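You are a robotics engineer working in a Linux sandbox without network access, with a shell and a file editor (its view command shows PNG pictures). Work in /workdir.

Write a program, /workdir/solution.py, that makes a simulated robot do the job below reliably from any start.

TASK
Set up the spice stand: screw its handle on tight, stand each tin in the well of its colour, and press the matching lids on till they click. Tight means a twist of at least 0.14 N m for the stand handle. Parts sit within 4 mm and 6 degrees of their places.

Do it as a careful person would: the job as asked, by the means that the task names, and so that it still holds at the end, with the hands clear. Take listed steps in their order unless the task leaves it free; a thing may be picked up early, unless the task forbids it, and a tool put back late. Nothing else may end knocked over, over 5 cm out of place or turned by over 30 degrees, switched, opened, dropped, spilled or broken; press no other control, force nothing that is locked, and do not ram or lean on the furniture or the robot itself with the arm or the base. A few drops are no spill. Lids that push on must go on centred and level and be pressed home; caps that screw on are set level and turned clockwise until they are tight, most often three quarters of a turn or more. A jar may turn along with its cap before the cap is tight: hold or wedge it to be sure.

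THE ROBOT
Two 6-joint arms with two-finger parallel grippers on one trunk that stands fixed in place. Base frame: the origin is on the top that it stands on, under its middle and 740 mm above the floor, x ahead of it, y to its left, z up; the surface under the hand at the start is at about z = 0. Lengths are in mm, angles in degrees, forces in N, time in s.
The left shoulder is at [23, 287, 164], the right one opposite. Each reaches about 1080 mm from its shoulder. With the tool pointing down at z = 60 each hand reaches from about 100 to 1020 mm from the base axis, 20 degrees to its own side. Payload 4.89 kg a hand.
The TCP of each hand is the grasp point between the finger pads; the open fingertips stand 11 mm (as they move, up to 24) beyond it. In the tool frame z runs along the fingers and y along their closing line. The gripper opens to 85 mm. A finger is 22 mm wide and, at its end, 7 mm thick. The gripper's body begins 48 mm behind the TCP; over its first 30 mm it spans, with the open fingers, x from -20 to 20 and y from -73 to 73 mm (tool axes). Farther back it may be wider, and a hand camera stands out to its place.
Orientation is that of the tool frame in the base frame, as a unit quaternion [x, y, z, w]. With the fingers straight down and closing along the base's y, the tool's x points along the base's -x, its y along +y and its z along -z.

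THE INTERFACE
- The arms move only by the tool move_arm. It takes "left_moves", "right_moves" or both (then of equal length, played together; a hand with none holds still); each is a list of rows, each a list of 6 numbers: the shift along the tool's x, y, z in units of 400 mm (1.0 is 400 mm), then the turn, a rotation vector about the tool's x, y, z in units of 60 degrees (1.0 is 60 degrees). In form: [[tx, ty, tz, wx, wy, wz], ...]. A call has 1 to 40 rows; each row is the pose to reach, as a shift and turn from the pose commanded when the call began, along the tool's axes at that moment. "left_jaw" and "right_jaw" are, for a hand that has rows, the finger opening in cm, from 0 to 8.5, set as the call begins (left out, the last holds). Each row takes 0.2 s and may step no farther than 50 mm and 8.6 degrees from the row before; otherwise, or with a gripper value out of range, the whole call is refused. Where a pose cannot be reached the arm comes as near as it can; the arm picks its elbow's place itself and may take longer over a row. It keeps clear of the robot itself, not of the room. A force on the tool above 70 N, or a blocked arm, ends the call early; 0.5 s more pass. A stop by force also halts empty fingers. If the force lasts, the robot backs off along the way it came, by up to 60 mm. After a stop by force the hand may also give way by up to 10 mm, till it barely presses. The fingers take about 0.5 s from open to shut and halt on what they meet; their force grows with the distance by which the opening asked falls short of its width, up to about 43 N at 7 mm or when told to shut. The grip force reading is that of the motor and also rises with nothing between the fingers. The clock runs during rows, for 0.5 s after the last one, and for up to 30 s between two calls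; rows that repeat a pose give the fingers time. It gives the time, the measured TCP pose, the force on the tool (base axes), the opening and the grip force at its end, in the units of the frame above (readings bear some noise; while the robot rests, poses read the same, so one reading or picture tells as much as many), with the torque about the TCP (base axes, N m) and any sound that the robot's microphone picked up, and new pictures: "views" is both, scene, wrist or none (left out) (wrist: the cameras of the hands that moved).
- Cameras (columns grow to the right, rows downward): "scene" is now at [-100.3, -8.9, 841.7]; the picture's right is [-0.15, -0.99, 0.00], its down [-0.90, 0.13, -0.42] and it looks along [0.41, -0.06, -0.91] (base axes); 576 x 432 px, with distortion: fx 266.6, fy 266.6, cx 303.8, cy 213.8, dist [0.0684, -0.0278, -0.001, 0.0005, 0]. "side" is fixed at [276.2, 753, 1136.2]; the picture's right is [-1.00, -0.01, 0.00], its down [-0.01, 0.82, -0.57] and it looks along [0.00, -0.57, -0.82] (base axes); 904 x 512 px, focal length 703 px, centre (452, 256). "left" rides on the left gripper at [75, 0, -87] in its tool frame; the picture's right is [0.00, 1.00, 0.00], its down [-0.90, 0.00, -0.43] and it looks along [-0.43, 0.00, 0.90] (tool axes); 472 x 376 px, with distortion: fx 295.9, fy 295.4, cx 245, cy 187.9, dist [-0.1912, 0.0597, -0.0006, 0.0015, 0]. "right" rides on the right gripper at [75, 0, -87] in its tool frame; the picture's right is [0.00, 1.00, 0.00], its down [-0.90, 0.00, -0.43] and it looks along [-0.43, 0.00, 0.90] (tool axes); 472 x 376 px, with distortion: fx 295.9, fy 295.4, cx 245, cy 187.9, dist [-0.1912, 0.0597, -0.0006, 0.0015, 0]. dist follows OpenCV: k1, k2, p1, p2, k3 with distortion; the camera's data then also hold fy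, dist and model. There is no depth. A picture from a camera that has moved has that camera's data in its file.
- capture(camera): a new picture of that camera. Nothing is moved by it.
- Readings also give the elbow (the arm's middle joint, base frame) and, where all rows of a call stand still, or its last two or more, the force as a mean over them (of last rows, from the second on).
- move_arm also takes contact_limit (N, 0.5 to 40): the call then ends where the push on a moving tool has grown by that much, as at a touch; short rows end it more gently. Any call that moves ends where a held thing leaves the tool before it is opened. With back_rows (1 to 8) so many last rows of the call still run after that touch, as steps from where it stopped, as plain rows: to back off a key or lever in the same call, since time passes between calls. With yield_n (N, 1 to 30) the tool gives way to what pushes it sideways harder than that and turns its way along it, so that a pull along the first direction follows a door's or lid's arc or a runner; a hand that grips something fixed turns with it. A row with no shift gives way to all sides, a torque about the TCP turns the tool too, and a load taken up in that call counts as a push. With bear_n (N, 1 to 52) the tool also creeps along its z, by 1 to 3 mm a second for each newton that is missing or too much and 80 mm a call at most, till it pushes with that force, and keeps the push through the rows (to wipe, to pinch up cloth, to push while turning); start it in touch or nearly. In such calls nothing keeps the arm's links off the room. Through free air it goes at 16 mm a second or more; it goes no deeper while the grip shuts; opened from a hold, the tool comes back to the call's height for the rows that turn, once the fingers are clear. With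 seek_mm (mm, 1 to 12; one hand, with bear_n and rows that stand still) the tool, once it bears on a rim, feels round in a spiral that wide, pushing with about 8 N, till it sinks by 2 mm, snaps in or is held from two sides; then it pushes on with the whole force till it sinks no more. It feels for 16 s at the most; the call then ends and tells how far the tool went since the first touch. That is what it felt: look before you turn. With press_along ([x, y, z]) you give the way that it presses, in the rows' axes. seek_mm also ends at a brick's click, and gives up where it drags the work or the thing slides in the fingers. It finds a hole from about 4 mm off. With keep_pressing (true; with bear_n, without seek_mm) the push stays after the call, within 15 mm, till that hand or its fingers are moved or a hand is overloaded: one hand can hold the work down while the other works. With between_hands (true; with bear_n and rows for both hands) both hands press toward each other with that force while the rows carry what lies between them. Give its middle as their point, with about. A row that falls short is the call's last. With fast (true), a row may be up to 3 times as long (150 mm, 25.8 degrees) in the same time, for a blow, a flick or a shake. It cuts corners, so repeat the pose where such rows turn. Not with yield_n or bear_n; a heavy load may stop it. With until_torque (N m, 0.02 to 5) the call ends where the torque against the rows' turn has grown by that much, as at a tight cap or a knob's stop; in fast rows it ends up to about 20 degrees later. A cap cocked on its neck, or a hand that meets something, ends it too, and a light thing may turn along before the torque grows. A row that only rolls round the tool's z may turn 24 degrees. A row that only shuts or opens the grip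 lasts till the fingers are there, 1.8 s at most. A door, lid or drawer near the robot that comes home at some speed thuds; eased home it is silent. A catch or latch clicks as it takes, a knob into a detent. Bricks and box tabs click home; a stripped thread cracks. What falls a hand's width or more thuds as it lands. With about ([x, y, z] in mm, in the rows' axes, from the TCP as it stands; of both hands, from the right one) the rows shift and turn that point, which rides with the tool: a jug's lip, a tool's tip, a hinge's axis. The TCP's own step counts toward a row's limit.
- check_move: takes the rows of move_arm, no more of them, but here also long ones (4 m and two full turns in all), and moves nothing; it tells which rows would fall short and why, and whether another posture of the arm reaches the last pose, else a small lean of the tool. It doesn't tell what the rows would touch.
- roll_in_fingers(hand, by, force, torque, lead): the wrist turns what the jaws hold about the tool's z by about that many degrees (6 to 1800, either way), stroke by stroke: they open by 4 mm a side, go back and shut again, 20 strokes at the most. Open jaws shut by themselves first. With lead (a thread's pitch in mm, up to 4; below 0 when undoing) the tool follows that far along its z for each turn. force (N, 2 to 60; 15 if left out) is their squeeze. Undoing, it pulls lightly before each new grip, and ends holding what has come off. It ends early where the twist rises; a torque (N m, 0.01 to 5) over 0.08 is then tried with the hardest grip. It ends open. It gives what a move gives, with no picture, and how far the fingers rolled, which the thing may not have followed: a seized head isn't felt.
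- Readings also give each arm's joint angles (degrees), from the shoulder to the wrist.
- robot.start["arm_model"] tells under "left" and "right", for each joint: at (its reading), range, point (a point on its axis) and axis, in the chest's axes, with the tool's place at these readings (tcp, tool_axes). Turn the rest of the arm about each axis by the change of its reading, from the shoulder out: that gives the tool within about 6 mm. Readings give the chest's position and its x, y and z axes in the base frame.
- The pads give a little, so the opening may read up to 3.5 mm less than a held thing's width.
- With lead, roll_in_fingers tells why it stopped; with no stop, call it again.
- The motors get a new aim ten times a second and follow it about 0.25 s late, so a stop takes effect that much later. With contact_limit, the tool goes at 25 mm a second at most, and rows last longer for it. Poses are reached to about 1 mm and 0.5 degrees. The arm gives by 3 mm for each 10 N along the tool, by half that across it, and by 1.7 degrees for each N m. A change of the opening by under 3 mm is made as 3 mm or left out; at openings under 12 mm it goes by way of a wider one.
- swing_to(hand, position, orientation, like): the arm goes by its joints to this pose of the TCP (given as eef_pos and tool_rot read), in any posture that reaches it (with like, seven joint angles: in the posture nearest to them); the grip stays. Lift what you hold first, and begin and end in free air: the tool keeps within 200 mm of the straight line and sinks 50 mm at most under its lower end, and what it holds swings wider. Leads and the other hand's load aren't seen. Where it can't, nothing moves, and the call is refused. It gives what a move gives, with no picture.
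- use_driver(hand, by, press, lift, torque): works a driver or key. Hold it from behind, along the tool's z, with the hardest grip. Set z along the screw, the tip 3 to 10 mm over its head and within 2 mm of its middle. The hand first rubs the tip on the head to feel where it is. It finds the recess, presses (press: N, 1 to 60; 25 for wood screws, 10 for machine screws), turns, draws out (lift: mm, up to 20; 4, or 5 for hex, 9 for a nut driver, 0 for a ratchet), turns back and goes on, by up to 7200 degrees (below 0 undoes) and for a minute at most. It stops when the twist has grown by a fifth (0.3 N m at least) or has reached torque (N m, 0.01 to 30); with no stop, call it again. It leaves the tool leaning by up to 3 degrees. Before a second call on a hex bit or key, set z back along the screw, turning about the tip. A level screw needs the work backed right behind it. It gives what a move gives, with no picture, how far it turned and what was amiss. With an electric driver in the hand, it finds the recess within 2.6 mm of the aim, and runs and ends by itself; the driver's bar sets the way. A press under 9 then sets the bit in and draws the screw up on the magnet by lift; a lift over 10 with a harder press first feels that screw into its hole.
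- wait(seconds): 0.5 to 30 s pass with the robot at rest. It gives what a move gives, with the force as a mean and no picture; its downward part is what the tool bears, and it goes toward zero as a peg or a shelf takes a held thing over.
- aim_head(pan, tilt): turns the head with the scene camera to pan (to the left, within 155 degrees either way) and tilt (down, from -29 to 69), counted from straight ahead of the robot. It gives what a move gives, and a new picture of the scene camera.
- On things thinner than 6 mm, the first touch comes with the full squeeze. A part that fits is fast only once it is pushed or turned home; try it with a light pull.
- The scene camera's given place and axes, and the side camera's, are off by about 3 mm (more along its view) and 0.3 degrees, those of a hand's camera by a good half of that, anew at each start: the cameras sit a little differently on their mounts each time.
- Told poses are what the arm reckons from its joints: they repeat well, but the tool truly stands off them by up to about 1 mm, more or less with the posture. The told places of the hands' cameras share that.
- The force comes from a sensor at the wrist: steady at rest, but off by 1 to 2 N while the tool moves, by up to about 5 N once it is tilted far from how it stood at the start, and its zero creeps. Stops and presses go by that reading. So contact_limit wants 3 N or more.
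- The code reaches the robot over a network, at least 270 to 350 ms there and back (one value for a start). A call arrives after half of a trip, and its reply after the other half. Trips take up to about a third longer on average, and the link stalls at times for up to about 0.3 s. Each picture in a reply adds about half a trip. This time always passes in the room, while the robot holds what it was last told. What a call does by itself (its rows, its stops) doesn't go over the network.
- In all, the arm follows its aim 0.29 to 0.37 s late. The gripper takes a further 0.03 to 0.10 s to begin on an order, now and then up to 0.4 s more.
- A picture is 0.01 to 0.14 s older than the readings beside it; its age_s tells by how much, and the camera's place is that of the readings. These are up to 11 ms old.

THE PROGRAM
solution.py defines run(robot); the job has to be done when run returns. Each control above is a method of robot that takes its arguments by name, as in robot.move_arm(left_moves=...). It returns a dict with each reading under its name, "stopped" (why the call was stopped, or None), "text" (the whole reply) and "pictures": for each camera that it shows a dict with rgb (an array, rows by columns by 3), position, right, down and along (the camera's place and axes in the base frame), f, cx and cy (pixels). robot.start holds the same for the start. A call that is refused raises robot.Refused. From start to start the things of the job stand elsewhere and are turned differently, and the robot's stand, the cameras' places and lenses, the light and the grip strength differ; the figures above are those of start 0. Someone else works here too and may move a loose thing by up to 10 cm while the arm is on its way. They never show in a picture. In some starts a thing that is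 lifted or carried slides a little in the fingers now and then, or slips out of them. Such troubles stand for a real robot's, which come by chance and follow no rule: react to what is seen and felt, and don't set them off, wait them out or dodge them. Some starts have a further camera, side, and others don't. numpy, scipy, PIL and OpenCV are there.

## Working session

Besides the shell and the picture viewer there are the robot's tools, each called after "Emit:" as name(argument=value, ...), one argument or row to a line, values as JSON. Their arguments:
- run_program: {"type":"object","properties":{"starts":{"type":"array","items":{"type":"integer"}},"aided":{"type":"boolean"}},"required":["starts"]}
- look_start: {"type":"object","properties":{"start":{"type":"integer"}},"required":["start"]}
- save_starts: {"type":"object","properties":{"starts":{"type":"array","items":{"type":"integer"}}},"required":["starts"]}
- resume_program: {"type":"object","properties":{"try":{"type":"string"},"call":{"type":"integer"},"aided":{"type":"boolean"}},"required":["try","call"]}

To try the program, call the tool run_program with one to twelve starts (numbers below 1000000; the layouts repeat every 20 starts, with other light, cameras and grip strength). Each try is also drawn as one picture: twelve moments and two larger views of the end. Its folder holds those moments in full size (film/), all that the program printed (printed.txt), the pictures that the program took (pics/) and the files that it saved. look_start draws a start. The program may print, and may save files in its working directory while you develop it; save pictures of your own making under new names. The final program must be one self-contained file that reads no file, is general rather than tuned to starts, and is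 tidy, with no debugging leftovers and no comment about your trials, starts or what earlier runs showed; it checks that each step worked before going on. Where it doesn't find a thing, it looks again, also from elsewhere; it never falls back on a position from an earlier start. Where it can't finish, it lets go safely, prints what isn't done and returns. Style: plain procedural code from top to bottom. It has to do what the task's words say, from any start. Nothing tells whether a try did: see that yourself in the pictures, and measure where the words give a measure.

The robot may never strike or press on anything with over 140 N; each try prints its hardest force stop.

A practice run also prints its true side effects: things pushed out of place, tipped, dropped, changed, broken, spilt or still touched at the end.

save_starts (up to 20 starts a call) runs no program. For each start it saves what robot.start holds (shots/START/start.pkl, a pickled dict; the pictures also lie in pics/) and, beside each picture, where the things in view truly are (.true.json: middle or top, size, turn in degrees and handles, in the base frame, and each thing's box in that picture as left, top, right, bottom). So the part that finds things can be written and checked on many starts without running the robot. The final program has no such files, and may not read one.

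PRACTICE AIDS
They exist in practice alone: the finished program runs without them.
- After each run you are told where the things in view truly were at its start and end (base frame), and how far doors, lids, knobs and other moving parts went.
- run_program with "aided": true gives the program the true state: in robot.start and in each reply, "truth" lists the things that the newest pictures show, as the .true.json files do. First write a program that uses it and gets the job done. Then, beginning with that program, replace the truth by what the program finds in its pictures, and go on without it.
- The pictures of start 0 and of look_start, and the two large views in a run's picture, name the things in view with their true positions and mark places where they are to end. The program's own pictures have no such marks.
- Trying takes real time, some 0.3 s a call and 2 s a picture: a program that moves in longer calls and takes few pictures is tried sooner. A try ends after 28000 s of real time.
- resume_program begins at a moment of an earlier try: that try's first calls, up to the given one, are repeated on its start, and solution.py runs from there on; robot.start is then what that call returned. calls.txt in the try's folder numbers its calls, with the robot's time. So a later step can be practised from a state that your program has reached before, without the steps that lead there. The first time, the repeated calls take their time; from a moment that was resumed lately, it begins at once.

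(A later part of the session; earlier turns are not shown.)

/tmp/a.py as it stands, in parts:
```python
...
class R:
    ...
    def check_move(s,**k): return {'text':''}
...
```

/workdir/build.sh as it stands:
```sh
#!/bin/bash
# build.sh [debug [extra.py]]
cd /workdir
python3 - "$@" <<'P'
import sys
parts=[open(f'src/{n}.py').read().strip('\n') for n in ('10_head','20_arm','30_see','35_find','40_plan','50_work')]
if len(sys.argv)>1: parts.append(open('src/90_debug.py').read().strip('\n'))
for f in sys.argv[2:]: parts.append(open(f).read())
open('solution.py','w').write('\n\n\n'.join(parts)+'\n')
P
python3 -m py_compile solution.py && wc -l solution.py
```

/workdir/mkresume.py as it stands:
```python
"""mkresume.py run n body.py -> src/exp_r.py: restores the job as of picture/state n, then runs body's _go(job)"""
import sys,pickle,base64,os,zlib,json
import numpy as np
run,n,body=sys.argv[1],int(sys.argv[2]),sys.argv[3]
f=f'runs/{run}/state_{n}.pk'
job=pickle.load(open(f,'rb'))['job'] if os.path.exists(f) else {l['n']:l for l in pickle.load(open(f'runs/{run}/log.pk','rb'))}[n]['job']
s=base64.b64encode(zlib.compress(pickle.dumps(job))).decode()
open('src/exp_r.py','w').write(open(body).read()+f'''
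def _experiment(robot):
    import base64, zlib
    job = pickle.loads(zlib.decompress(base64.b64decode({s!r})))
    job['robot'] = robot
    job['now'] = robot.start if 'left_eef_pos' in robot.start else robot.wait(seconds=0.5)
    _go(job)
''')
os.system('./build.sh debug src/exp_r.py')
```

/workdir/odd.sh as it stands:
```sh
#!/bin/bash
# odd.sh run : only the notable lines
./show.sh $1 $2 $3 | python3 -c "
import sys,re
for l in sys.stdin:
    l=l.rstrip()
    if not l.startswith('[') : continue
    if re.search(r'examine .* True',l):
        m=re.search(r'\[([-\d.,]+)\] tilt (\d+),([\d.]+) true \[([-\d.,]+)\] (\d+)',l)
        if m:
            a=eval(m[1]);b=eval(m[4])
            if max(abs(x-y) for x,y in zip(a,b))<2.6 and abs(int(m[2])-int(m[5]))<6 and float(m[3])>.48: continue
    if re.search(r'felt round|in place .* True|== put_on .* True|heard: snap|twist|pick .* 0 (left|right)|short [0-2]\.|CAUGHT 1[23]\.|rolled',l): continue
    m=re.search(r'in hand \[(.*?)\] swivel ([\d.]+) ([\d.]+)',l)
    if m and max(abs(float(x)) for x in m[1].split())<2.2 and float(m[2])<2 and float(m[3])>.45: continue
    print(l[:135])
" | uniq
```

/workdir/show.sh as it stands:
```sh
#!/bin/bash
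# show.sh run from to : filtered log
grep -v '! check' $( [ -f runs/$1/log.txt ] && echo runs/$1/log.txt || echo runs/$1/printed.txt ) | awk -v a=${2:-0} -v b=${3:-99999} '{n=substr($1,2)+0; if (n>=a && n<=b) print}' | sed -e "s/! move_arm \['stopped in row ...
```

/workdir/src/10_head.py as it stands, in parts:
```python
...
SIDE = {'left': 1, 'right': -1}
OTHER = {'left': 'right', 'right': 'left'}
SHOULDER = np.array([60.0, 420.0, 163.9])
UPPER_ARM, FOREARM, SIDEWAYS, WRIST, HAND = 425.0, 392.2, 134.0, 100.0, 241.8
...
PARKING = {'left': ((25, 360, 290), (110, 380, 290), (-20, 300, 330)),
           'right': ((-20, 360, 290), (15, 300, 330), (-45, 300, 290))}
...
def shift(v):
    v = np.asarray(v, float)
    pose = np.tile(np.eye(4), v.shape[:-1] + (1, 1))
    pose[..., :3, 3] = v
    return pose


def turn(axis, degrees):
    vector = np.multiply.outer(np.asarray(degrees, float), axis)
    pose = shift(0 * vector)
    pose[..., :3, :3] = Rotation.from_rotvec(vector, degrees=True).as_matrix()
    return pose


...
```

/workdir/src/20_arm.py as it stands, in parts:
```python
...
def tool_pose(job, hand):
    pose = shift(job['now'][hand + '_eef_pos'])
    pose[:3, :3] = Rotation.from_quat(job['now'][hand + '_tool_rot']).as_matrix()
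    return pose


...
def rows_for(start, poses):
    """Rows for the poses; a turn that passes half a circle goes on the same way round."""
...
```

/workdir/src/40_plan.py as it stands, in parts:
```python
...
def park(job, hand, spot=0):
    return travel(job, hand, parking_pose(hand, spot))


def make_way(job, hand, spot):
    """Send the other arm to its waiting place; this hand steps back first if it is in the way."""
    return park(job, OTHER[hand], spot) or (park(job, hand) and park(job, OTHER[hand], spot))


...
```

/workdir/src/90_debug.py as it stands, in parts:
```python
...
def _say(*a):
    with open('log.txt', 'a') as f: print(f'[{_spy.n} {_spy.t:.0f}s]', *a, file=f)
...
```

Emit:
run_program(
  starts=[80,81,82,83,84,85,86,87,88,89,94,98],
  aided=true,
)

```text
start 80: the program ran to its end; ended at 858 s after 460 calls; force stops 0; side effects: none; picture: runs/031_start80/film.png
truly, at the start (base frame, mm): spice stand middle [290.0, -36.0, 30.0], turned -91.0 degrees; yellow spice tin middle [426.0, 317.0, 32.0], turned -115.0 degrees; red spice tin middle [296.0, 299.0, 36.0], turned -108.0 degrees; green spice tin middle [377.0, 215.0, 36.0], turned -50.0 degrees; white spice tin middle [119.0, 196.0, 23.0], turned 96.0 degrees; black spice tin middle [393.0, 115.0, 36.0], turned -119.0 degrees; purple spice tin middle [313.0, 131.0, 36.0], turned -91.0 degrees; yellow tin lid middle [382.0, -390.0, 17.0], turned -73.0 degrees; red tin lid middle [468.0, -341.0, 14.0], turned 44.0 degrees; green tin lid middle [336.0, -206.0, 17.0], turned 13.0 degrees; white tin lid middle [431.0, -219.0, 17.0], turned 98.0 degrees; black tin lid middle [226.0, -292.0, 17.0], turned 31.0 degrees; purple tin lid middle [309.0, -296.0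, 17.0], turned 89.0 degrees; stand handle middle [249.0, -416.0, 21.0], turned -156.0 degrees; spice stand leaflet middle [581.0, -29.0, 133.0], turned -91.0 degrees
truly, at the end (base frame, mm): spice stand middle [290.0, -37.0, 30.0], turned -92.0 degrees; yellow spice tin middle [287.0, -108.0, 48.0], turned -144.0 degrees; red spice tin middle [351.0, -76.0, 48.0], turned 175.0 degrees; green spice tin middle [353.0, -4.0, 48.0], turned -26.0 degrees; white spice tin middle [293.0, 34.0, 48.0], turned -67.0 degrees; black spice tin middle [228.0, 1.0, 48.0], turned 172.0 degrees; purple spice tin middle [227.0, -71.0, 48.0], turned -107.0 degrees; yellow tin lid middle [287.0, -108.0, 70.0], turned -86.0 degrees; red tin lid middle [351.0, -76.0, 70.0], turned -171.0 degrees; green tin lid middle [353.0, -4.0, 70.0], turned -17.0 degrees; white tin lid middle [293.0, 34.0, 70.0], turned 174.0 degrees; black tin lid middle [228.0, 1.0, 70.0], turned 33.0 degrees; purple tin lid middle [227.0, -71.0, 70.0], turned 73.0 degrees; stand handle middle [290.0, -37.0, 83.0], turned -36.0 degrees; green napkin middle [288.0, -614.0, 23.0], its own corners [[303.0, -617.0, 1.0], [321.0, -510.0, 1.0], [256.0, -545.0, 14.0], [271.0, -733.0, 1.0]], 23% lying open
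All done.

start 81: the program ran to its end; ended at 899 s after 500 calls; force stops 0; side effects: none; picture: runs/031_start81/film.png
truly, at the start (base frame, mm): spice stand middle [360.0, 36.0, 30.0], turned -90.0 degrees; yellow spice tin middle [382.0, 403.0, 32.0], turned -104.0 degrees; red spice tin middle [162.0, 188.0, 23.0], turned 87.0 degrees; green spice tin middle [535.0, 341.0, 31.0], turned 157.0 degrees; white spice tin middle [181.0, 327.0, 26.0], turned 14.0 degrees; black spice tin middle [451.0, 215.0, 36.0], turned -72.0 degrees; purple spice tin middle [347.0, 255.0, 36.0], turned -61.0 degrees; yellow tin lid middle [474.0, -293.0, 17.0], turned -135.0 degrees; red tin lid middle [478.0, -206.0, 17.0], turned 144.0 degrees; green tin lid middle [358.0, -129.0, 17.0], turned 90.0 degrees; white tin lid middle [448.0, -130.0, 17.0], turned 90.0 degrees; black tin lid middle [280.0, -131.0, 17.0], turned -31.0 degrees; purple tin lid middle [298.0, -282.0, 17.0], turned -152.0 degrees; stand handle middle [291.0, -203.0, 25.0], turned 90.0 degrees; spice stand leaflet middle [633.0, 45.0, 133.0], turned -91.0 degrees; white prep board middle [360.0, 36.0, 5.0], turned -90.0 degrees
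truly, at the end (base frame, mm): spice stand middle [360.0, 36.0, 30.0], turned -92.0 degrees; yellow spice tin middle [359.0, -36.0, 48.0], turned -119.0 degrees; red spice tin middle [422.0, -2.0, 48.0], turned -129.0 degrees; green spice tin middle [424.0, 70.0, 48.0], turned 158.0 degrees; white spice tin middle [363.0, 108.0, 48.0], turned -104.0 degrees; black spice tin middle [300.0, 73.0, 48.0], turned -147.0 degrees; purple spice tin middle [298.0, 2.0, 48.0], turned -118.0 degrees; yellow tin lid middle [359.0, -36.0, 70.0], turned -166.0 degrees; red tin lid middle [422.0, -2.0, 70.0], turned 138.0 degrees; green tin lid middle [424.0, 70.0, 70.0], turned -122.0 degrees; white tin lid middle [363.0, 108.0, 70.0], turned 116.0 degrees; black tin lid middle [300.0, 73.0, 70.0], turned -76.0 degrees; purple tin lid middle [298.0, 2.0, 70.0], turned -165.0 degrees; stand handle middle [360.0, 36.0, 83.0], turned -44.0 degrees; green napkin middle [338.0, -514.0, 23.0], its own corners [[353.0, -517.0, 1.0], [371.0, -410.0, 1.0], [306.0, -445.0, 14.0], [321.0, -633.0, 1.0]], 23% lying open
All done.

start 82: the program ran to its end; ended at 801 s after 413 calls; force stops 0; side effects: none; picture: runs/031_start82/film.png
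truly, at the start (base frame, mm): spice stand middle [353.0, -21.0, 30.0], turned -89.0 degrees; yellow spice tin middle [359.0, 319.0, 36.0], turned 40.0 degrees; red spice tin middle [260.0, 158.0, 36.0], turned -107.0 degrees; green spice tin middle [455.0, 320.0, 36.0], turned -126.0 degrees; white spice tin middle [166.0, 273.0, 26.0], turned -45.0 degrees; black spice tin middle [480.0, 170.0, 36.0], turned 108.0 degrees; purple spice tin middle [350.0, 144.0, 36.0], turned -138.0 degrees; yellow tin lid middle [268.0, -269.0, 17.0], turned 91.0 degrees; red tin lid middle [518.0, -319.0, 15.0], turned 59.0 degrees; green tin lid middle [357.0, -185.0, 17.0], turned 91.0 degrees; white tin lid middle [446.0, -196.0, 17.0], turned 70.0 degrees; black tin lid middle [267.0, -187.0, 17.0], turned 91.0 degrees; purple tin lid middle [302.0, -371.0, 17.0], turned -101.0 degrees; stand handle middle [409.0, -320.0, 25.0], turned -116.0 degrees; spice stand leaflet middle [631.0, 5.0, 133.0], turned -89.0 degrees; white prep board middle [353.0, -21.0, 5.0], turned -89.0 degrees
truly, at the end (base frame, mm): spice stand middle [353.0, -21.0, 30.0], turned -88.0 degrees; yellow spice tin middle [354.0, -94.0, 48.0], turned -56.0 degrees; red spice tin middle [415.0, -55.0, 48.0], turned -153.0 degrees; green spice tin middle [413.0, 17.0, 48.0], turned -138.0 degrees; white spice tin middle [352.0, 51.0, 48.0], turned -99.0 degrees; black spice tin middle [289.0, 14.0, 48.0], turned 50.0 degrees; purple spice tin middle [291.0, -60.0, 48.0], turned 142.0 degrees; yellow tin lid middle [354.0, -94.0, 70.0], turned 53.0 degrees; red tin lid middle [415.0, -55.0, 70.0], turned 35.0 degrees; green tin lid middle [413.0, 17.0, 70.0], turned 12.0 degrees; white tin lid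 middle [352.0, 51.0, 70.0], turned 149.0 degrees; black tin lid middle [289.0, 14.0, 70.0], turned 34.0 degrees; purple tin lid middle [291.0, -60.0, 70.0], turned -94.0 degrees; stand handle middle [353.0, -21.0, 83.0], turned 175.0 degrees; green napkin middle [338.0, -614.0, 23.0], its own corners [[353.0, -617.0, 1.0], [371.0, -510.0, 1.0], [306.0, -545.0, 14.0], [321.0, -733.0, 1.0]], 23% lying open
All done.

start 83: the program ran to its end; ended at 957 s after 551 calls; force stops 0; side effects: none; picture: runs/031_start83/film.png
truly, at the start (base frame, mm): spice stand middle [316.0, 17.0, 30.0], turned -91.0 degrees; yellow spice tin middle [320.0, 287.0, 36.0], turned -82.0 degrees; red spice tin middle [218.0, 190.0, 36.0], turned -142.0 degrees; green spice tin middle [370.0, 359.0, 36.0], turned 149.0 degrees; white spice tin middle [253.0, 309.0, 36.0], turned -83.0 degrees; black spice tin middle [409.0, 196.0, 36.0], turned -73.0 degrees; purple spice tin middle [305.0, 216.0, 36.0], turned 139.0 degrees; yellow tin lid middle [213.0, -255.0, 17.0], turned -152.0 degrees; red tin lid middle [421.0, -290.0, 17.0], turned -22.0 degrees; green tin lid middle [315.0, -177.0, 17.0], turned -108.0 degrees; white tin lid middle [440.0, -165.0, 17.0], turned 176.0 degrees; black tin lid middle [234.0, -158.0, 17.0], turned -104.0 degrees; purple tin lid middle [292.0, -292.0, 17.0], turned 175.0 degrees; stand handle middle [278.0, -357.0, 15.0], turned -88.0 degrees; spice stand leaflet middle [587.0, 56.0, 133.0], turned -91.0 degrees; white prep board middle [316.0, 17.0, 5.0], turned -91.0 degrees
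truly, at the end (base frame, mm): spice stand middle [317.0, 18.0, 30.0], turned -91.0 degrees; yellow spice tin middle [316.0, -54.0, 48.0], turned -48.0 degrees; red spice tin middle [378.0, -19.0, 48.0], turned -172.0 degrees; green spice tin middle [379.0, 53.0, 48.0], turned 129.0 degrees; white spice tin middle [318.0, 89.0, 48.0], turned -157.0 degrees; black spice tin middle [255.0, 54.0, 48.0], turned -146.0 degrees; purple spice tin middle [254.0, -18.0, 48.0], turned 83.0 degrees; yellow tin lid middle [316.0, -54.0, 70.0], turned -151.0 degrees; red tin lid middle [378.0, -19.0, 70.0], turned -33.0 degrees; green tin lid middle [379.0, 53.0, 70.0], turned -122.0 degrees; white tin lid middle [318.0, 89.0, 70.0], turned -117.0 degrees; black tin lid middle [255.0, 54.0, 70.0], turned -108.0 degrees; purple tin lid middle [254.0, -18.0, 70.0], turned -142.0 degrees; stand handle middle [317.0, 18.0, 83.0], turned 37.0 degrees; green napkin middle [288.0, -564.0, 23.0], its own corners [[303.0, -567.0, 1.0], [321.0, -460.0, 1.0], [256.0, -495.0, 14.0], [271.0, -683.0, 1.0]], 23% lying open
All done.

start 84: the program ran to its end; ended at 895 s after 509 calls; force stops 0; side effects: none; picture: runs/031_start84/film.png
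truly, at the start (base frame, mm): spice stand middle [313.0, 103.0, 30.0], turned -90.0 degrees; yellow spice tin middle [334.0, 389.0, 36.0], turned 177.0 degrees; red spice tin middle [244.0, 257.0, 36.0], turned -16.0 degrees; green spice tin middle [424.0, 390.0, 36.0], turned -151.0 degrees; white spice tin middle [173.0, 360.0, 36.0], turned -103.0 degrees; black spice tin middle [448.0, 250.0, 36.0], turned -5.0 degrees; purple spice tin middle [343.0, 283.0, 36.0], turned 150.0 degrees; yellow tin lid middle [214.0, -174.0, 17.0], turned -39.0 degrees; red tin lid middle [467.0, -204.0, 16.0], turned 140.0 degrees; green tin lid middle [313.0, -62.0, 17.0], turned 90.0 degrees; white tin lid middle [437.0, -63.0, 17.0], turned 54.0 degrees; black tin lid middle [204.0, -73.0, 17.0], turned -54.0 degrees; purple tin lid middle [360.0, -154.0, 17.0], turned 135.0 degrees; stand handle middle [295.0, -235.0, 22.0], turned -10.0 degrees; spice stand leaflet middle [587.0, 100.0, 133.0], turned -89.0 degrees; white prep board middle [313.0, 103.0, 5.0], turned -90.0 degrees
truly, at the end (base frame, mm): spice stand middle [314.0, 103.0, 30.0], turned -90.0 degrees; yellow spice tin middle [313.0, 30.0, 48.0], turned 73.0 degrees; red spice tin middle [377.0, 66.0, 48.0], turned -52.0 degrees; green spice tin middle [378.0, 138.0, 48.0], turned -141.0 degrees; white spice tin middle [315.0, 174.0, 48.0], turned -160.0 degrees; black spice tin middle [252.0, 138.0, 48.0], turned -25.0 degrees; purple spice tin middle [253.0, 66.0, 48.0], turned 54.0 degrees; yellow tin lid middle [313.0, 30.0, 70.0], turned -84.0 degrees; red tin lid middle [377.0, 66.0, 70.0], turned -1.0 degrees; green tin lid middle [378.0, 138.0, 70.0], turned -9.0 degrees; white tin lid middle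 [315.0, 174.0, 70.0], turned 117.0 degrees; black tin lid middle [252.0, 138.0, 70.0], turned -56.0 degrees; purple tin lid middle [253.0, 66.0, 70.0], turned -123.0 degrees; stand handle middle [314.0, 103.0, 83.0], turned -4.0 degrees; green napkin middle [288.0, -464.0, 23.0], its own corners [[303.0, -467.0, 1.0], [321.0, -360.0, 1.0], [256.0, -395.0, 14.0], [271.0, -583.0, 1.0]], 23% lying open; spice stand leaflet middle [587.0, 100.0, 133.0], turned -89.0 degrees
All done.

start 85: the program ran to its end; ended at 817 s after 454 calls; force stops 0; side effects: none; picture: runs/031_start85/film.png
truly, at the start (base frame, mm): spice stand middle [313.0, 3.0, 30.0], turned -90.0 degrees; yellow spice tin middle [360.0, 352.0, 36.0], turned -82.0 degrees; red spice tin middle [210.0, 202.0, 36.0], turned -128.0 degrees; green spice tin middle [330.0, 268.0, 36.0], turned -174.0 degrees; white spice tin middle [140.0, 308.0, 26.0], turned 84.0 degrees; black spice tin middle [432.0, 173.0, 36.0], turned 118.0 degrees; purple spice tin middle [303.0, 161.0, 36.0], turned 26.0 degrees; yellow tin lid middle [384.0, -313.0, 17.0], turned 42.0 degrees; red tin lid middle [281.0, -342.0, 17.0], turned 161.0 degrees; green tin lid middle [348.0, -170.0, 17.0], turned -143.0 degrees; white tin lid middle [441.0, -163.0, 17.0], turned 175.0 degrees; black tin lid middle [199.0, -158.0, 17.0], turned -62.0 degrees; purple tin lid middle [470.0, -297.0, 15.0], turned 35.0 degrees; stand handle middle [376.0, -238.0, 25.0], turned 33.0 degrees; spice stand leaflet middle [583.0, 3.0, 133.0], turned -90.0 degrees; white prep board middle [313.0, 3.0, 5.0], turned -90.0 degrees
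truly, at the end (base frame, mm): spice stand middle [312.0, 2.0, 30.0], turned -90.0 degrees; yellow spice tin middle [312.0, -70.0, 48.0], turned 161.0 degrees; red spice tin middle [374.0, -34.0, 48.0], turned -139.0 degrees; green spice tin middle [375.0, 37.0, 48.0], turned -155.0 degrees; white spice tin middle [313.0, 75.0, 48.0], turned 47.0 degrees; black spice tin middle [251.0, 39.0, 48.0], turned 42.0 degrees; purple spice tin middle [250.0, -34.0, 48.0], turned -42.0 degrees; yellow tin lid middle [312.0, -70.0, 70.0], turned 88.0 degrees; red tin lid middle [374.0, -34.0, 70.0], turned -177.0 degrees; green tin lid middle [375.0, 37.0, 70.0], turned -177.0 degrees; white tin lid middle [313.0, 75.0, 70.0], turned -120.0 degrees; black tin lid middle [251.0, 39.0, 70.0], turned -103.0 degrees; purple tin lid middle [250.0, -34.0, 70.0], turned 51.0 degrees; stand handle middle [312.0, 2.0, 83.0], turned -24.0 degrees; green napkin middle [288.0, -564.0, 23.0], its own corners [[303.0, -567.0, 1.0], [321.0, -460.0, 1.0], [256.0, -495.0, 14.0], [271.0, -683.0, 1.0]], 23% lying open
All done.

start 86: the program ran to its end; ended at 987 s after 551 calls; force stops 0; side effects: none; picture: runs/031_start86/film.png
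truly, at the start (base frame, mm): spice stand middle [341.0, -8.0, 30.0], turned -177.0 degrees; yellow spice tin middle [379.0, 369.0, 32.0], turned 131.0 degrees; red spice tin middle [211.0, 159.0, 36.0], turned 80.0 degrees; green spice tin middle [315.0, 251.0, 36.0], turned 71.0 degrees; white spice tin middle [126.0, 238.0, 26.0], turned -36.0 degrees; black spice tin middle [405.0, 213.0, 36.0], turned -75.0 degrees; purple spice tin middle [300.0, 173.0, 36.0], turned -127.0 degrees; yellow tin lid middle [331.0, -243.0, 17.0], turned -65.0 degrees; red tin lid middle [470.0, -258.0, 15.0], turned -98.0 degrees; green tin lid middle [313.0, -162.0, 17.0], turned 90.0 degrees; white tin lid middle [403.0, -162.0, 17.0], turned 90.0 degrees; black tin lid middle [156.0, -128.0, 15.0], turned 16.0 degrees; purple tin lid middle [300.0, -330.0, 17.0], turned 153.0 degrees; stand handle middle [407.0, -324.0, 25.0], turned -26.0 degrees; spice stand leaflet middle [579.0, 68.0, 133.0], turned -89.0 degrees; white prep board middle [313.0, 3.0, 5.0], turned -90.0 degrees
truly, at the end (base frame, mm): spice stand middle [341.0, -8.0, 30.0], turned -176.0 degrees; yellow spice tin middle [269.0, -14.0, 48.0], turned 32.0 degrees; red spice tin middle [310.0, -74.0, 48.0], turned 6.0 degrees; green spice tin middle [382.0, -69.0, 48.0], turned -19.0 degrees; white spice tin middle [414.0, -4.0, 48.0], turned -27.0 degrees; black spice tin middle [372.0, 56.0, 48.0], turned -98.0 degrees; purple spice tin middle [302.0, 50.0, 48.0], turned -53.0 degrees; yellow tin lid middle [269.0, -14.0, 70.0], turned -99.0 degrees; red tin lid middle [310.0, -74.0, 70.0], turned -46.0 degrees; green tin lid middle [382.0, -69.0, 70.0], turned 100.0 degrees; white tin lid middle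 [414.0, -4.0, 70.0], turned 88.0 degrees; black tin lid middle [372.0, 56.0, 70.0], turned 19.0 degrees; purple tin lid middle [302.0, 50.0, 70.0], turned 154.0 degrees; stand handle middle [341.0, -8.0, 83.0], turned 78.0 degrees; green napkin middle [288.0, -564.0, 23.0], its own corners [[303.0, -567.0, 1.0], [321.0, -460.0, 1.0], [256.0, -495.0, 14.0], [271.0, -683.0, 1.0]], 23% lying open
All done.

start 87: the program ran to its end; ended at 785 s after 439 calls; force stops 0; side effects: none; picture: runs/031_start87/film.png
truly, at the start (base frame, mm): spice stand middle [363.0, 3.0, 30.0], turned -90.0 degrees; yellow spice tin middle [368.0, 327.0, 36.0], turned 80.0 degrees; red spice tin middle [262.0, 206.0, 36.0], turned -154.0 degrees; green spice tin middle [479.0, 294.0, 36.0], turned -23.0 degrees; white spice tin middle [195.0, 304.0, 31.0], turned 78.0 degrees; black spice tin middle [475.0, 222.0, 36.0], turned -75.0 degrees; purple spice tin middle [363.0, 183.0, 36.0], turned -90.0 degrees; yellow tin lid middle [209.0, -183.0, 16.0], turned -96.0 degrees; red tin lid middle [512.0, -277.0, 17.0], turned 71.0 degrees; green tin lid middle [377.0, -166.0, 17.0], turned 142.0 degrees; white tin lid middle [482.0, -144.0, 17.0], turned -175.0 degrees; black tin lid middle [297.0, -151.0, 17.0], turned 90.0 degrees; purple tin lid middle [363.0, -244.0, 17.0], turned 90.0 degrees; stand handle middle [329.0, -310.0, 25.0], turned 57.0 degrees; spice stand leaflet middle [633.0, 13.0, 133.0], turned -91.0 degrees; white prep board middle [363.0, 3.0, 5.0], turned -90.0 degrees
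truly, at the end (base frame, mm): spice stand middle [363.0, 2.0, 30.0], turned -90.0 degrees; yellow spice tin middle [362.0, -70.0, 48.0], turned -18.0 degrees; red spice tin middle [426.0, -34.0, 48.0], turned 165.0 degrees; green spice tin middle [426.0, 38.0, 48.0], turned 18.0 degrees; white spice tin middle [364.0, 74.0, 48.0], turned 20.0 degrees; black spice tin middle [301.0, 39.0, 48.0], turned -147.0 degrees; purple spice tin middle [300.0, -34.0, 48.0], turned -173.0 degrees; yellow tin lid middle [362.0, -70.0, 70.0], turned -20.0 degrees; red tin lid middle [426.0, -34.0, 70.0], turned 95.0 degrees; green tin lid middle [426.0, 38.0, 70.0], turned 175.0 degrees; white tin lid middle [364.0, 74.0, 70.0], turned -102.0 degrees; black tin lid middle [301.0, 39.0, 70.0], turned -139.0 degrees; purple tin lid middle [300.0, -34.0, 70.0], turned 98.0 degrees; stand handle middle [363.0, 2.0, 83.0], turned -10.0 degrees; green napkin middle [338.0, -564.0, 23.0], its own corners [[353.0, -567.0, 1.0], [371.0, -460.0, 1.0], [306.0, -495.0, 14.0], [321.0, -683.0, 1.0]], 23% lying open
All done.

start 88: the program ran to its end; ended at 777 s after 405 calls; force stops 0; side effects: none; picture: runs/031_start88/film.png
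truly, at the start (base frame, mm): spice stand middle [362.0, -58.0, 30.0], turned -90.0 degrees; yellow spice tin middle [353.0, 253.0, 36.0], turned -131.0 degrees; red spice tin middle [296.0, 101.0, 36.0], turned 86.0 degrees; green spice tin middle [481.0, 222.0, 36.0], turned -67.0 degrees; white spice tin middle [269.0, 311.0, 31.0], turned 118.0 degrees; black spice tin middle [468.0, 97.0, 36.0], turned 90.0 degrees; purple spice tin middle [387.0, 125.0, 36.0], turned -120.0 degrees; yellow tin lid middle [302.0, -393.0, 17.0], turned -169.0 degrees; red tin lid middle [508.0, -335.0, 17.0], turned 15.0 degrees; green tin lid middle [382.0, -212.0, 17.0], turned -83.0 degrees; white tin lid middle [454.0, -223.0, 17.0], turned 90.0 degrees; black tin lid middle [274.0, -224.0, 17.0], turned 90.0 degrees; purple tin lid middle [342.0, -302.0, 17.0], turned 43.0 degrees; stand handle middle [442.0, -404.0, 22.0], turned -68.0 degrees; spice stand leaflet middle [633.0, -47.0, 133.0], turned -90.0 degrees; white prep board middle [362.0, -58.0, 5.0], turned -90.0 degrees
truly, at the end (base frame, mm): spice stand middle [361.0, -59.0, 30.0], turned -91.0 degrees; yellow spice tin middle [359.0, -132.0, 48.0], turned 134.0 degrees; red spice tin middle [424.0, -97.0, 48.0], turned 57.0 degrees; green spice tin middle [425.0, -24.0, 48.0], turned -61.0 degrees; white spice tin middle [364.0, 13.0, 48.0], turned 96.0 degrees; black spice tin middle [300.0, -23.0, 48.0], turned 27.0 degrees; purple spice tin middle [298.0, -94.0, 48.0], turned 170.0 degrees; yellow tin lid middle [359.0, -132.0, 70.0], turned 166.0 degrees; red tin lid middle [424.0, -97.0, 70.0], turned 39.0 degrees; green tin lid middle [425.0, -24.0, 70.0], turned 3.0 degrees; white tin lid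 middle [364.0, 13.0, 70.0], turned 169.0 degrees; black tin lid middle [300.0, -23.0, 70.0], turned 42.0 degrees; purple tin lid middle [298.0, -94.0, 70.0], turned 64.0 degrees; stand handle middle [361.0, -59.0, 83.0], turned -38.0 degrees; green napkin middle [338.0, -614.0, 23.0], its own corners [[353.0, -617.0, 1.0], [371.0, -510.0, 1.0], [306.0, -545.0, 14.0], [321.0, -733.0, 1.0]], 23% lying open
All done.

start 89: the program ran to its end; ended at 864 s after 454 calls; force stops 0; side effects: none; picture: runs/031_start89/film.png
truly, at the start (base frame, mm): spice stand middle [358.0, 43.0, 30.0], turned -90.0 degrees; yellow spice tin middle [533.0, 316.0, 31.0], turned -69.0 degrees; red spice tin middle [162.0, 219.0, 23.0], turned -88.0 degrees; green spice tin middle [361.0, 312.0, 36.0], turned -69.0 degrees; white spice tin middle [293.0, 416.0, 31.0], turned -72.0 degrees; black spice tin middle [475.0, 228.0, 36.0], turned 55.0 degrees; purple spice tin middle [378.0, 203.0, 36.0], turned 105.0 degrees; yellow tin lid middle [290.0, -165.0, 17.0], turned -12.0 degrees; red tin lid middle [447.0, -204.0, 17.0], turned 90.0 degrees; green tin lid middle [380.0, -124.0, 17.0], turned 46.0 degrees; white tin lid middle [467.0, -131.0, 17.0], turned -65.0 degrees; black tin lid middle [482.0, -291.0, 17.0], turned 14.0 degrees; purple tin lid middle [334.0, -280.0, 17.0], turned 41.0 degrees; stand handle middle [603.0, -247.0, 15.0], turned -28.0 degrees; spice stand leaflet middle [633.0, 53.0, 133.0], turned -90.0 degrees; white prep board middle [358.0, 43.0, 5.0], turned -90.0 degrees
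truly, at the end (base frame, mm): spice stand middle [358.0, 44.0, 30.0], turned -90.0 degrees; yellow spice tin middle [357.0, -29.0, 48.0], turned -61.0 degrees; red spice tin middle [421.0, 7.0, 48.0], turned -2.0 degrees; green spice tin middle [421.0, 79.0, 48.0], turned -121.0 degrees; white spice tin middle [359.0, 116.0, 48.0], turned -108.0 degrees; black spice tin middle [297.0, 80.0, 48.0], turned -9.0 degrees; purple spice tin middle [297.0, 8.0, 48.0], turned 37.0 degrees; yellow tin lid middle [357.0, -29.0, 70.0], turned -62.0 degrees; red tin lid middle [421.0, 7.0, 70.0], turned 60.0 degrees; green tin lid middle [421.0, 79.0, 70.0], turned 5.0 degrees; white tin lid middle [359.0, 116.0, 70.0], turned -7.0 degrees; black tin lid middle [297.0, 80.0, 70.0], turned 49.0 degrees; purple tin lid middle [297.0, 8.0, 70.0], turned 143.0 degrees; stand handle middle [358.0, 44.0, 83.0], turned 149.0 degrees; green napkin middle [338.0, -514.0, 23.0], its own corners [[353.0, -517.0, 1.0], [371.0, -410.0, 1.0], [306.0, -445.0, 14.0], [321.0, -633.0, 1.0]], 23% lying open
All done.

start 94: the program ran to its end; ended at 914 s after 685 calls; force stops 0; side effects: none; picture: runs/031_start94/film.png
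truly, at the start (base frame, mm): spice stand middle [363.0, -47.0, 30.0], turned -90.0 degrees; yellow spice tin middle [416.0, 206.0, 36.0], turned -55.0 degrees; red spice tin middle [335.0, 353.0, 23.0], turned 175.0 degrees; green spice tin middle [562.0, 251.0, 23.0], turned -99.0 degrees; white spice tin middle [176.0, 191.0, 26.0], turned 157.0 degrees; black spice tin middle [438.0, 120.0, 36.0], turned -36.0 degrees; purple spice tin middle [346.0, 128.0, 36.0], turned 58.0 degrees; yellow tin lid middle [273.0, -294.0, 17.0], turned 90.0 degrees; red tin lid middle [474.0, -342.0, 17.0], turned -102.0 degrees; green tin lid middle [373.0, -212.0, 17.0], turned 23.0 degrees; white tin lid middle [480.0, -217.0, 17.0], turned -45.0 degrees; black tin lid middle [256.0, -203.0, 17.0], turned 63.0 degrees; purple tin lid middle [382.0, -366.0, 17.0], turned -5.0 degrees; stand handle middle [302.0, -368.0, 25.0], turned -138.0 degrees; spice stand leaflet middle [633.0, -122.0, 133.0], turned -90.0 degrees; green napkin middle [338.0, -614.0, 23.0], its own corners [[353.0, -617.0, 1.0], [371.0, -510.0, 1.0], [306.0, -545.0, 14.0], [321.0, -733.0, 1.0]], 23% lying open
truly, at the end (base frame, mm): spice stand middle [364.0, -47.0, 30.0], turned -90.0 degrees; yellow spice tin middle [364.0, -119.0, 48.0], turned -40.0 degrees; red spice tin middle [426.0, -83.0, 48.0], turned -52.0 degrees; green spice tin middle [426.0, -10.0, 48.0], turned 156.0 degrees; white spice tin middle [364.0, 24.0, 48.0], turned 167.0 degrees; black spice tin middle [302.0, -11.0, 48.0], turned 171.0 degrees; purple spice tin middle [302.0, -83.0, 48.0], turned 40.0 degrees; yellow tin lid middle [364.0, -119.0, 70.0], turned 139.0 degrees; red tin lid middle [426.0, -83.0, 70.0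], turned -117.0 degrees; green tin lid middle [426.0, -10.0, 70.0], turned 17.0 degrees; white tin lid middle [364.0, 24.0, 70.0], turned -45.0 degrees; black tin lid middle [302.0, -11.0, 70.0], turned 34.0 degrees; purple tin lid middle [302.0, -83.0, 70.0], turned 119.0 degrees; stand handle middle [292.0, -358.0, 25.0], turned 134.0 degrees; green napkin middle [338.0, -614.0, 23.0], its own corners [[353.0, -617.0, 1.0], [371.0, -510.0, 1.0], [306.0, -545.0, 14.0], [321.0, -733.0, 1.0]], 23% lying open; spice stand leaflet middle [639.0, -123.0, 133.0], turned -91.0 degrees
Not done: handle

start 98: the program ran to its end; ended at 904 s after 489 calls; force stops 0; side effects: none; picture: runs/031_start98/film.png
truly, at the start (base frame, mm): spice stand middle [313.0, -47.0, 30.0], turned -90.0 degrees; yellow spice tin middle [354.0, 319.0, 32.0], turned 132.0 degrees; red spice tin middle [113.0, 115.0, 23.0], turned 91.0 degrees; green spice tin middle [460.0, 211.0, 36.0], turned -116.0 degrees; white spice tin middle [113.0, 247.0, 23.0], turned 88.0 degrees; black spice tin middle [390.0, 116.0, 36.0], turned 23.0 degrees; purple spice tin middle [313.0, 133.0, 36.0], turned -90.0 degrees; yellow tin lid middle [223.0, -294.0, 17.0], turned 90.0 degrees; red tin lid middle [470.0, -299.0, 15.0], turned -11.0 degrees; green tin lid middle [327.0, -256.0, 17.0], turned -20.0 degrees; white tin lid middle [403.0, -212.0, 17.0], turned 90.0 degrees; black tin lid middle [223.0, -212.0, 17.0], turned 90.0 degrees; purple tin lid middle [294.0, -368.0, 17.0], turned 22.0 degrees; stand handle middle [411.0, -394.0, 22.0], turned -52.0 degrees; spice stand leaflet middle [583.0, -47.0, 133.0], turned -90.0 degrees; white prep board middle [313.0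, -47.0, 5.0], turned -90.0 degrees
truly, at the end (base frame, mm): spice stand middle [312.0, -48.0, 30.0], turned -90.0 degrees; yellow spice tin middle [313.0, -120.0, 48.0], turned 99.0 degrees; red spice tin middle [375.0, -84.0, 48.0], turned 47.0 degrees; green spice tin middle [375.0, -12.0, 48.0], turned -106.0 degrees; white spice tin middle [313.0, 23.0, 48.0], turned 115.0 degrees; black spice tin middle [251.0, -12.0, 48.0], turned -52.0 degrees; purple spice tin middle [251.0, -84.0, 48.0], turned -102.0 degrees; yellow tin lid middle [313.0, -120.0, 70.0], turned 143.0 degrees; red tin lid middle [375.0, -84.0, 70.0], turned 43.0 degrees; green tin lid middle [375.0, -12.0, 70.0], turned -33.0 degrees; white tin lid middle [313.0, 23.0, 70.0], turned 163.0 degrees; black tin lid middle [251.0, -12.0, 70.0], turned 40.0 degrees; purple tin lid middle [251.0, -84.0, 70.0], turned 19.0 degrees; stand handle middle [312.0, -48.0, 83.0], turned -42.0 degrees; green napkin middle [288.0, -614.0, 23.0], its own corners [[303.0, -617.0, 1.0], [321.0, -510.0, 1.0], [256.0, -545.0, 14.0], [271.0, -733.0, 1.0]], 23% lying open; spice stand leaflet middle [583.0, -47.0, 133.0], turned -90.0 degrees
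All done.
```

```bash
cd /workdir; ./show.sh 031_start94 0 330 | uniq -f2 | head -90
```

```text
[24 27s] find stand [362. -49. 10.] 90 0.63
[44 61s] NAMING 13 13 missing []
[44 61s] survey True {left: [0.3,-1.7,5.9,-0.1,0.2,-0.3],right: [2.5,0.2,0.1,0.0,-0.0,0.0]} stand [363.3 -47.6 10. ] 90 missing []
[50 61s] NO ROUTE left [362. -59. 165.] [ 281. -388. 106.]
[50 61s] pick handle 60 FAILED 0.0 27
[56 61s] NO ROUTE left [362. -59. 165.] [ 281. -388. 106.]
[56 61s] pick handle 60 FAILED 0.0 27
[62 61s] NO ROUTE left [362. -59. 165.] [ 276. -392. 111.]
[62 61s] pick handle 67 FAILED 0.0 44
[68 61s] NO ROUTE left [362. -59. 165.] [ 276. -392. 111.]
[68 61s] pick handle 67 FAILED 0.0 44
[74 61s] NO ROUTE left [362. -59. 165.] [ 289. -381. 111.]
[74 61s] pick handle 67 FAILED 0.0 27
[74 61s] MAKE ROOM handle
[80 61s] NO ROUTE left [362. -59. 165.] [ 281. -388. 106.]
[80 61s] pick handle 60 FAILED 0.0 27
[86 61s] NO ROUTE left [362. -59. 165.] [ 281. -388. 106.]
[86 61s] pick handle 60 FAILED 0.0 27
[92 61s] NO ROUTE left [362. -59. 165.] [ 276. -392. 111.]
[92 61s] pick handle 67 FAILED 0.0 44
[98 61s] NO ROUTE left [362. -59. 165.] [ 276. -392. 111.]
[98 61s] pick handle 67 FAILED 0.0 44
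[104 61s] NO ROUTE left [362. -59. 165.] [ 289. -381. 111.]
[104 61s] pick handle 67 FAILED 0.0 27
[104 61s] MAKE ROOM handle
[110 61s] NO ROUTE left [362. -59. 165.] [ 281. -388. 106.]
[110 61s] pick handle 60 FAILED 0.0 27
[116 61s] NO ROUTE left [362. -59. 165.] [ 281. -388. 106.]
[116 61s] pick handle 60 FAILED 0.0 27
[122 61s] NO ROUTE left [362. -59. 165.] [ 281. -388. 106.]
[122 61s] pick handle 60 FAILED 0.0 27
[128 61s] NO ROUTE left [362. -59. 165.] [ 281. -388. 106.]
[128 61s] pick handle 60 FAILED 0.0 27
[134 61s] NO ROUTE left [362. -59. 165.] [ 276. -392. 111.]
[134 61s] pick handle 67 FAILED 0.0 44
[140 61s] NO ROUTE left [362. -59. 165.] [ 276. -392. 111.]
[140 61s] pick handle 67 FAILED 0.0 44
[146 61s] NO ROUTE left [362. -59. 165.] [ 289. -381. 111.]
[146 61s] pick handle 67 FAILED 0.0 27
[146 61s] MAKE ROOM handle
[152 61s] NO ROUTE left [362. -59. 165.] [ 281. -388. 106.]
[152 61s] pick handle 60 FAILED 0.0 27
[158 61s] NO ROUTE left [362. -59. 165.] [ 281. -388. 106.]
[158 61s] pick handle 60 FAILED 0.0 27
[164 61s] NO ROUTE left [362. -59. 165.] [ 276. -392. 111.]
[164 61s] pick handle 67 FAILED 0.0 44
[170 61s] NO ROUTE left [362. -59. 165.] [ 276. -392. 111.]
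[170 61s] pick handle 67 FAILED 0.0 44
[176 61s] NO ROUTE left [362. -59. 165.] [ 289. -381. 111.]
[176 61s] pick handle 67 FAILED 0.0 27
[176 61s] MAKE ROOM handle
[182 61s] NO ROUTE left [362. -59. 165.] [ 281. -388. 106.]
[182 61s] pick handle 60 FAILED 0.0 27
[188 61s] NO ROUTE left [362. -59. 165.] [ 281. -388. 106.]
[188 61s] pick handle 60 FAILED 0.0 27
[192 155s] examine white tin True [176.8,190.5,26.0] tilt 0,0.61 true [176.0,191.0,26.0] 0
[194 157s] examine white tin True [176.8,190.5,26.0] tilt 180,0.5 true [176.0,191.0,26.0] 0
[195 160s] pick white tin 0 FAILED 0.0 
[199 164s] examine white tin True [176.2,189.9,26.0] tilt 0,0.6 true [176.0,191.0,26.0] 0
[199 164s] pick white tin 60 FAILED 0.0 28
[203 170s] examine white tin True [176.1,190.2,26.0] tilt 0,0.6 true [176.0,191.0,26.0] 0
[205 172s] examine white tin True [175.9,190.1,26.0] tilt 0,0.61 true [176.0,191.0,26.0] 0
[210 180s] pick white tin 0 left 46.0 
[218 193s] short 0.9 off [0.5 0.4] F [-0.9,0.2,0.4]
[221 196s] in place white tin True [363.6,24.3,48.0] tilt 0 0.66 true [363.0,25.0,48.0] 0
[221 196s] == put_on white tin True
[226 205s] examine green tin True [562.2,251.2,23.0] tilt 90,0.69 true [562.0,251.0,23.0] 90
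[228 208s] examine green tin True [562.1,251.6,23.0] tilt 90,0.69 true [562.0,251.0,23.0] 90
[233 216s] pick green tin 75 left 46.0 16
[241 230s] set down [578. 269. 92.]
[245 232s] examine green tin True [575.8,276.8,23.0] tilt 90,0.72 true [576.0,275.0,23.0] 90
[247 235s] examine green tin True [576.0,276.7,23.0] tilt 90,0.7 true [576.0,275.0,23.0] 90
[252 243s] in hand [ 0.8 -0.5 -1.6] swivel 0.1 0.73 [576.5,275.8,53.1] tilt 90
[252 243s] pick green tin 60 left 45.6 28
[261 258s] set down [544. 327. 62.]
[265 264s] examine green tin True [575.0,273.9,26.0] tilt 0,0.67 true [575.0,274.0,26.0] 0
[267 266s] examine green tin True [575.2,274.0,26.0] tilt 0,0.68 true [575.0,274.0,26.0] 0
[272 274s] pick green tin 0 left 46.0 
[280 288s] short 1.6 off [-0.1 0.1] F [-0.3,-0.5,0.5]
[283 291s] in place green tin True [426.6,-11.7,48.0] tilt 0 0.73 true [426.0,-11.0,48.0] 0
[283 291s] == put_on green tin True
[287 296s] examine red tin True [334.3,352.0,23.0] tilt 90,0.76 true [335.0,353.0,23.0] 90
[287 296s] NAMING 0 1 missing [black lid]
[289 299s] examine red tin True [334.1,351.7,23.0] tilt 90,0.75 true [335.0,353.0,23.0] 90
[289 299s] NAMING 0 1 missing [black lid]
[294 307s] in hand [ 0.2 -0.4 -1.4] swivel 0.1 0.8 [333.3,352.3,53.3] tilt 90
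[294 307s] pick red tin 60 left 45.2 28
[304 325s] set down [339. 298. 71.]
[308 329s] examine red tin True [299.8,249.9,36.0] tilt 0,0.69 true [300.0,250.0,36.0] 0
[308 329s] NAMING 0 1 missing [black lid]
```

```bash
cd /workdir && awk '{n=substr($1,2)+0; if (n>=44 && n<=64) print}' runs/031_start94/log.txt | cut -c1-200; ./odd.sh 031_start94 330 9999 | head -50; ./show.sh 031_start94 0 9999 | grep -v 'NO ROUTE\|pick handle' | grep handle
```

```text
[44 61s] NAMING 13 13 missing []
[44 61s] survey True {'left': [0.3, -1.7, 5.9, -0.1, 0.2, -0.3], 'right': [2.5, 0.2, 0.1, 0.0, -0.0, 0.0]} stand [363.3 -47.6  10. ] 90 missing []
[45 61s]    ! check  11: the arm would meet the robot's body; short by 35.0 mm and 5.0 deg
[46 61s]    ! check  22: the arm would meet the robot's body; short by 5.0 mm and 0.0 degr
[47 61s]    ! check  20: the arm would meet the robot's body; short by 33.0 mm and 7.0 deg
[48 61s]    ! check  19: the arm would meet the robot's body; short by 26.0 mm and 2.0 deg
[49 61s]    ! check  18: the arm would meet the robot's body; short by 25.0 mm and 6.0 deg
[50 61s]    ! check  15: the arm would meet the robot's body; short by 6.0 mm and 1.0 degr
[50 61s] NO ROUTE left [362. -59. 165.] [ 281. -388.  106.]
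[50 61s] pick handle 60 FAILED 0.0 27
[51 61s]    ! check  11: the arm would meet the robot's body; short by 35.0 mm and 5.0 deg
[52 61s]    ! check  22: the arm would meet the robot's body; short by 5.0 mm and 0.0 degr
[53 61s]    ! check  20: the arm would meet the robot's body; short by 33.0 mm and 7.0 deg
[54 61s]    ! check  19: the arm would meet the robot's body; short by 26.0 mm and 2.0 deg
[55 61s]    ! check  18: the arm would meet the robot's body; short by 25.0 mm and 6.0 deg
[56 61s]    ! check  15: the arm would meet the robot's body; short by 6.0 mm and 1.0 degr
[56 61s] NO ROUTE left [362. -59. 165.] [ 281. -388.  106.]
[56 61s] pick handle 60 FAILED 0.0 27
[57 61s]    ! check  11: the arm would meet the robot's body; short by 20.0 mm and 3.0 deg
[58 61s]    ! check  21: the arm would meet the robot's body; short by 35.0 mm and 7.0 deg
[59 61s]    ! check  20: the arm would meet the robot's body; short by 36.0 mm and 3.0 deg
[60 61s]    ! check  23: the arm would meet the robot's body; short by 5.0 mm and 0.0 degr
[61 61s]    ! check  12: the arm would meet the robot's body; short by 22.0 mm and 3.0 deg
[62 61s]    ! check  17: the arm would meet the robot's body; short by 11.0 mm and 1.0 deg
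[62 61s] NO ROUTE left [362. -59. 165.] [ 276. -392.  111.]
[62 61s] pick handle 67 FAILED 0.0 44
[63 61s]    ! check  11: the arm would meet the robot's body; short by 20.0 mm and 3.0 deg
[64 61s]    ! check  21: the arm would meet the robot's body; short by 35.0 mm and 7.0 deg
[330 360s] NAMING 0 1 missing [black lid]
[332 363s] NAMING 0 1 missing [black lid]
[352 391s] NAMING 0 1 missing [black lid]
[354 393s] NAMING 0 1 missing [black lid]
[374 421s] NAMING 0 1 missing [black lid]
[376 423s] NAMING 0 1 missing [black lid]
[384 435s] ! move_arm [stopped in row 4 left hand: the held thing left the tool] [425.4,102.2,170.3] F [-0.2,0.4,-0.5] Mz 0.01 w 0.0
[385 436s] set down [425. 102. 180.]
[385 436s] == put_on black tin FAILED
[391 441s] NAMING 0 2 missing [black tin,black lid]
[411 464s] NAMING 7 8 missing [black tin]
[417 474s] NAMING 1 1 missing []
[417 474s] SEARCH black tin True [524.6,76.8,23.0] tilt 90 true [524.0,76.0,30.0] 90
[423 486s] examine black tin True [523.6,75.3,31.7] tilt 92,0.25 true [524.0,76.0,30.0] 90
[429 497s] examine black tin True [528.6,79.7,23.0] tilt 90,0.24 true [528.0,83.0,27.0] 88
[429 497s] DRAW CLEAR black tin [528.6,79.7,23.0] tilt 90 true [528.0,83.0,27.0] 88
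[429 497s] MAKE ROOM black tin
[439 513s] DRAW CLEAR black tin [530.7,88.6,24.8] tilt 86 true [531.0,89.0,24.0] 88
[439 513s] MAKE ROOM black tin
[449 530s] DRAW CLEAR black tin [533.5,117.2,23.9] tilt 88 true [534.0,118.0,23.0] 90
[449 530s] MAKE ROOM black tin
[454 539s] pick black tin 90 FAILED 46.0 28
[465 554s] pick black tin 105 left 45.6 28
[473 566s] set down [447. 215. 101.]
[484 580s] pick black tin 60 left 45.6 28
[493 596s] set down [431. 257. 72.]
[548 681s] NAMING 1 1 missing []
[620 803s] in hand [-0.1 -0.1 0.1] swivel 2.2 0.67 [364.7,-120.0,72.0] tilt 2
[685 914s] cpu 83 real 1800 {move_arm: 293,1166,check_move: 259,261,capture: 133,235}
[74 61s] MAKE ROOM handle
[104 61s] MAKE ROOM handle
[146 61s] MAKE ROOM handle
[176 61s] MAKE ROOM handle
```

View /workdir/runs/031_start94/film.png

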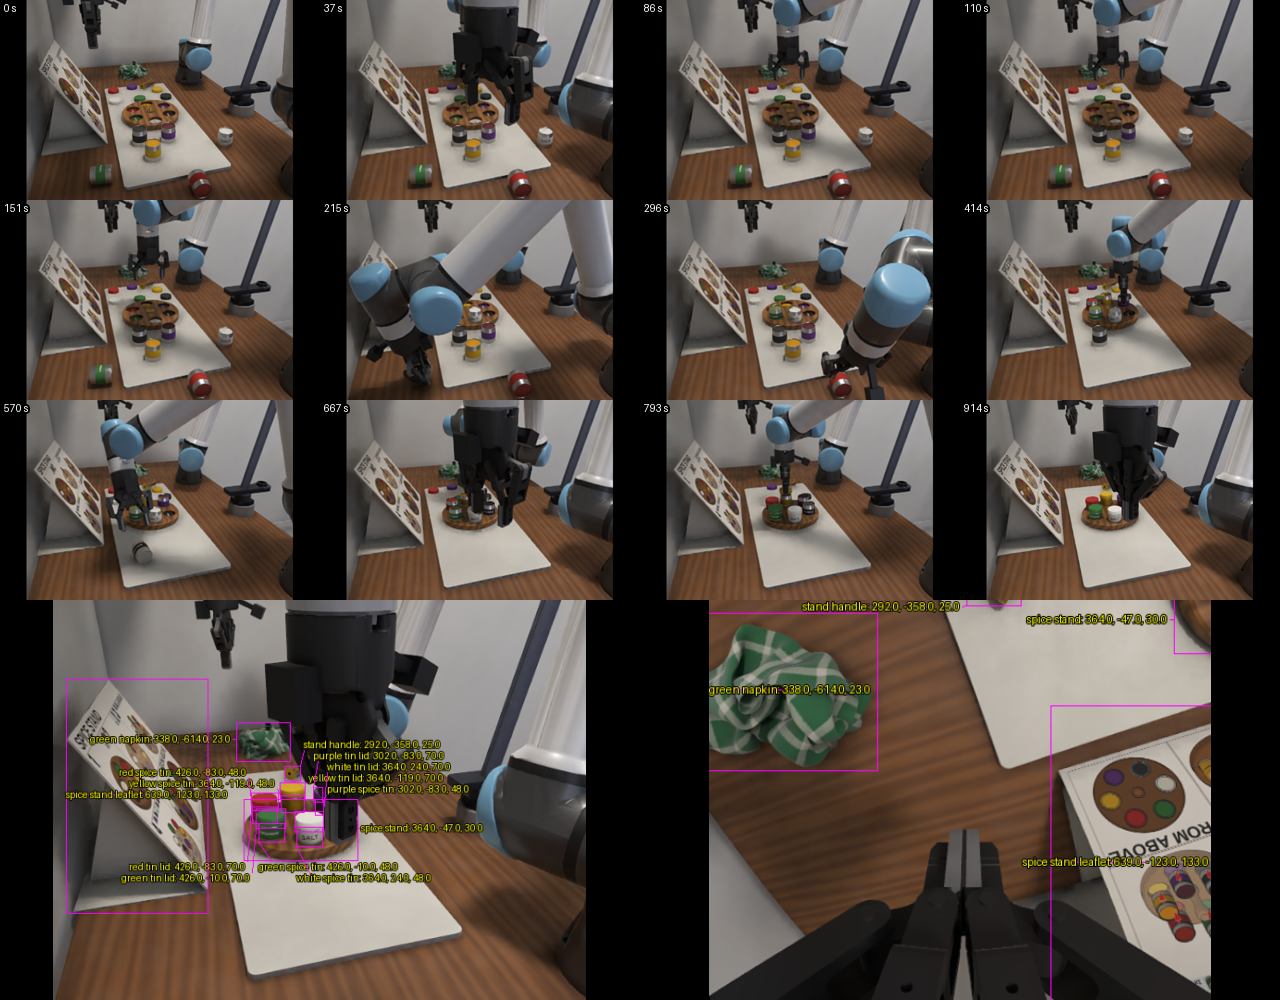

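```bash
cd /workdir && cat > src/b4.py <<'E'
def _go(job):
    import re
    out = []
    for hand in ('left', 'right'):
        make_way(job, hand, 0); park(job, hand)
        for spot in range(3):
            park(job, OTHER[hand], spot)
            for reach, height, pitch in ((330, 100, 0), (450, 60, 0), (600, 60, 0), (750, 60, 0), (880, 80, 30), (500, 330, 0), (700, 300, 0)):
                sw = np.linspace(PARKING[hand][0][0], -SIDE[hand] * 110, 38)
                poses = shift(SHOULDER * [1, SIDE[hand], 0]) @ turn(Z, sw) @ shift([reach, -SIDE[hand] * SIDEWAYS, height]) @ turn(Y, 180 - pitch)
                try: text = job['robot'].r.check_move(**{hand + '_moves': rows_for(tool_pose(job, hand), poses).tolist()})['text']
                except Exception as e: text = str(e)
                out.append((hand, spot, poses, text, tool_pose(job, OTHER[hand])))
        park(job, OTHER[hand], 0)
    pickle.dump(out, open('probe.pk', 'wb'))
    _say(out[3][3])
E
python3 mkresume.py 031_start94 44 src/b4.py
```

```text
1929 solution.py
```

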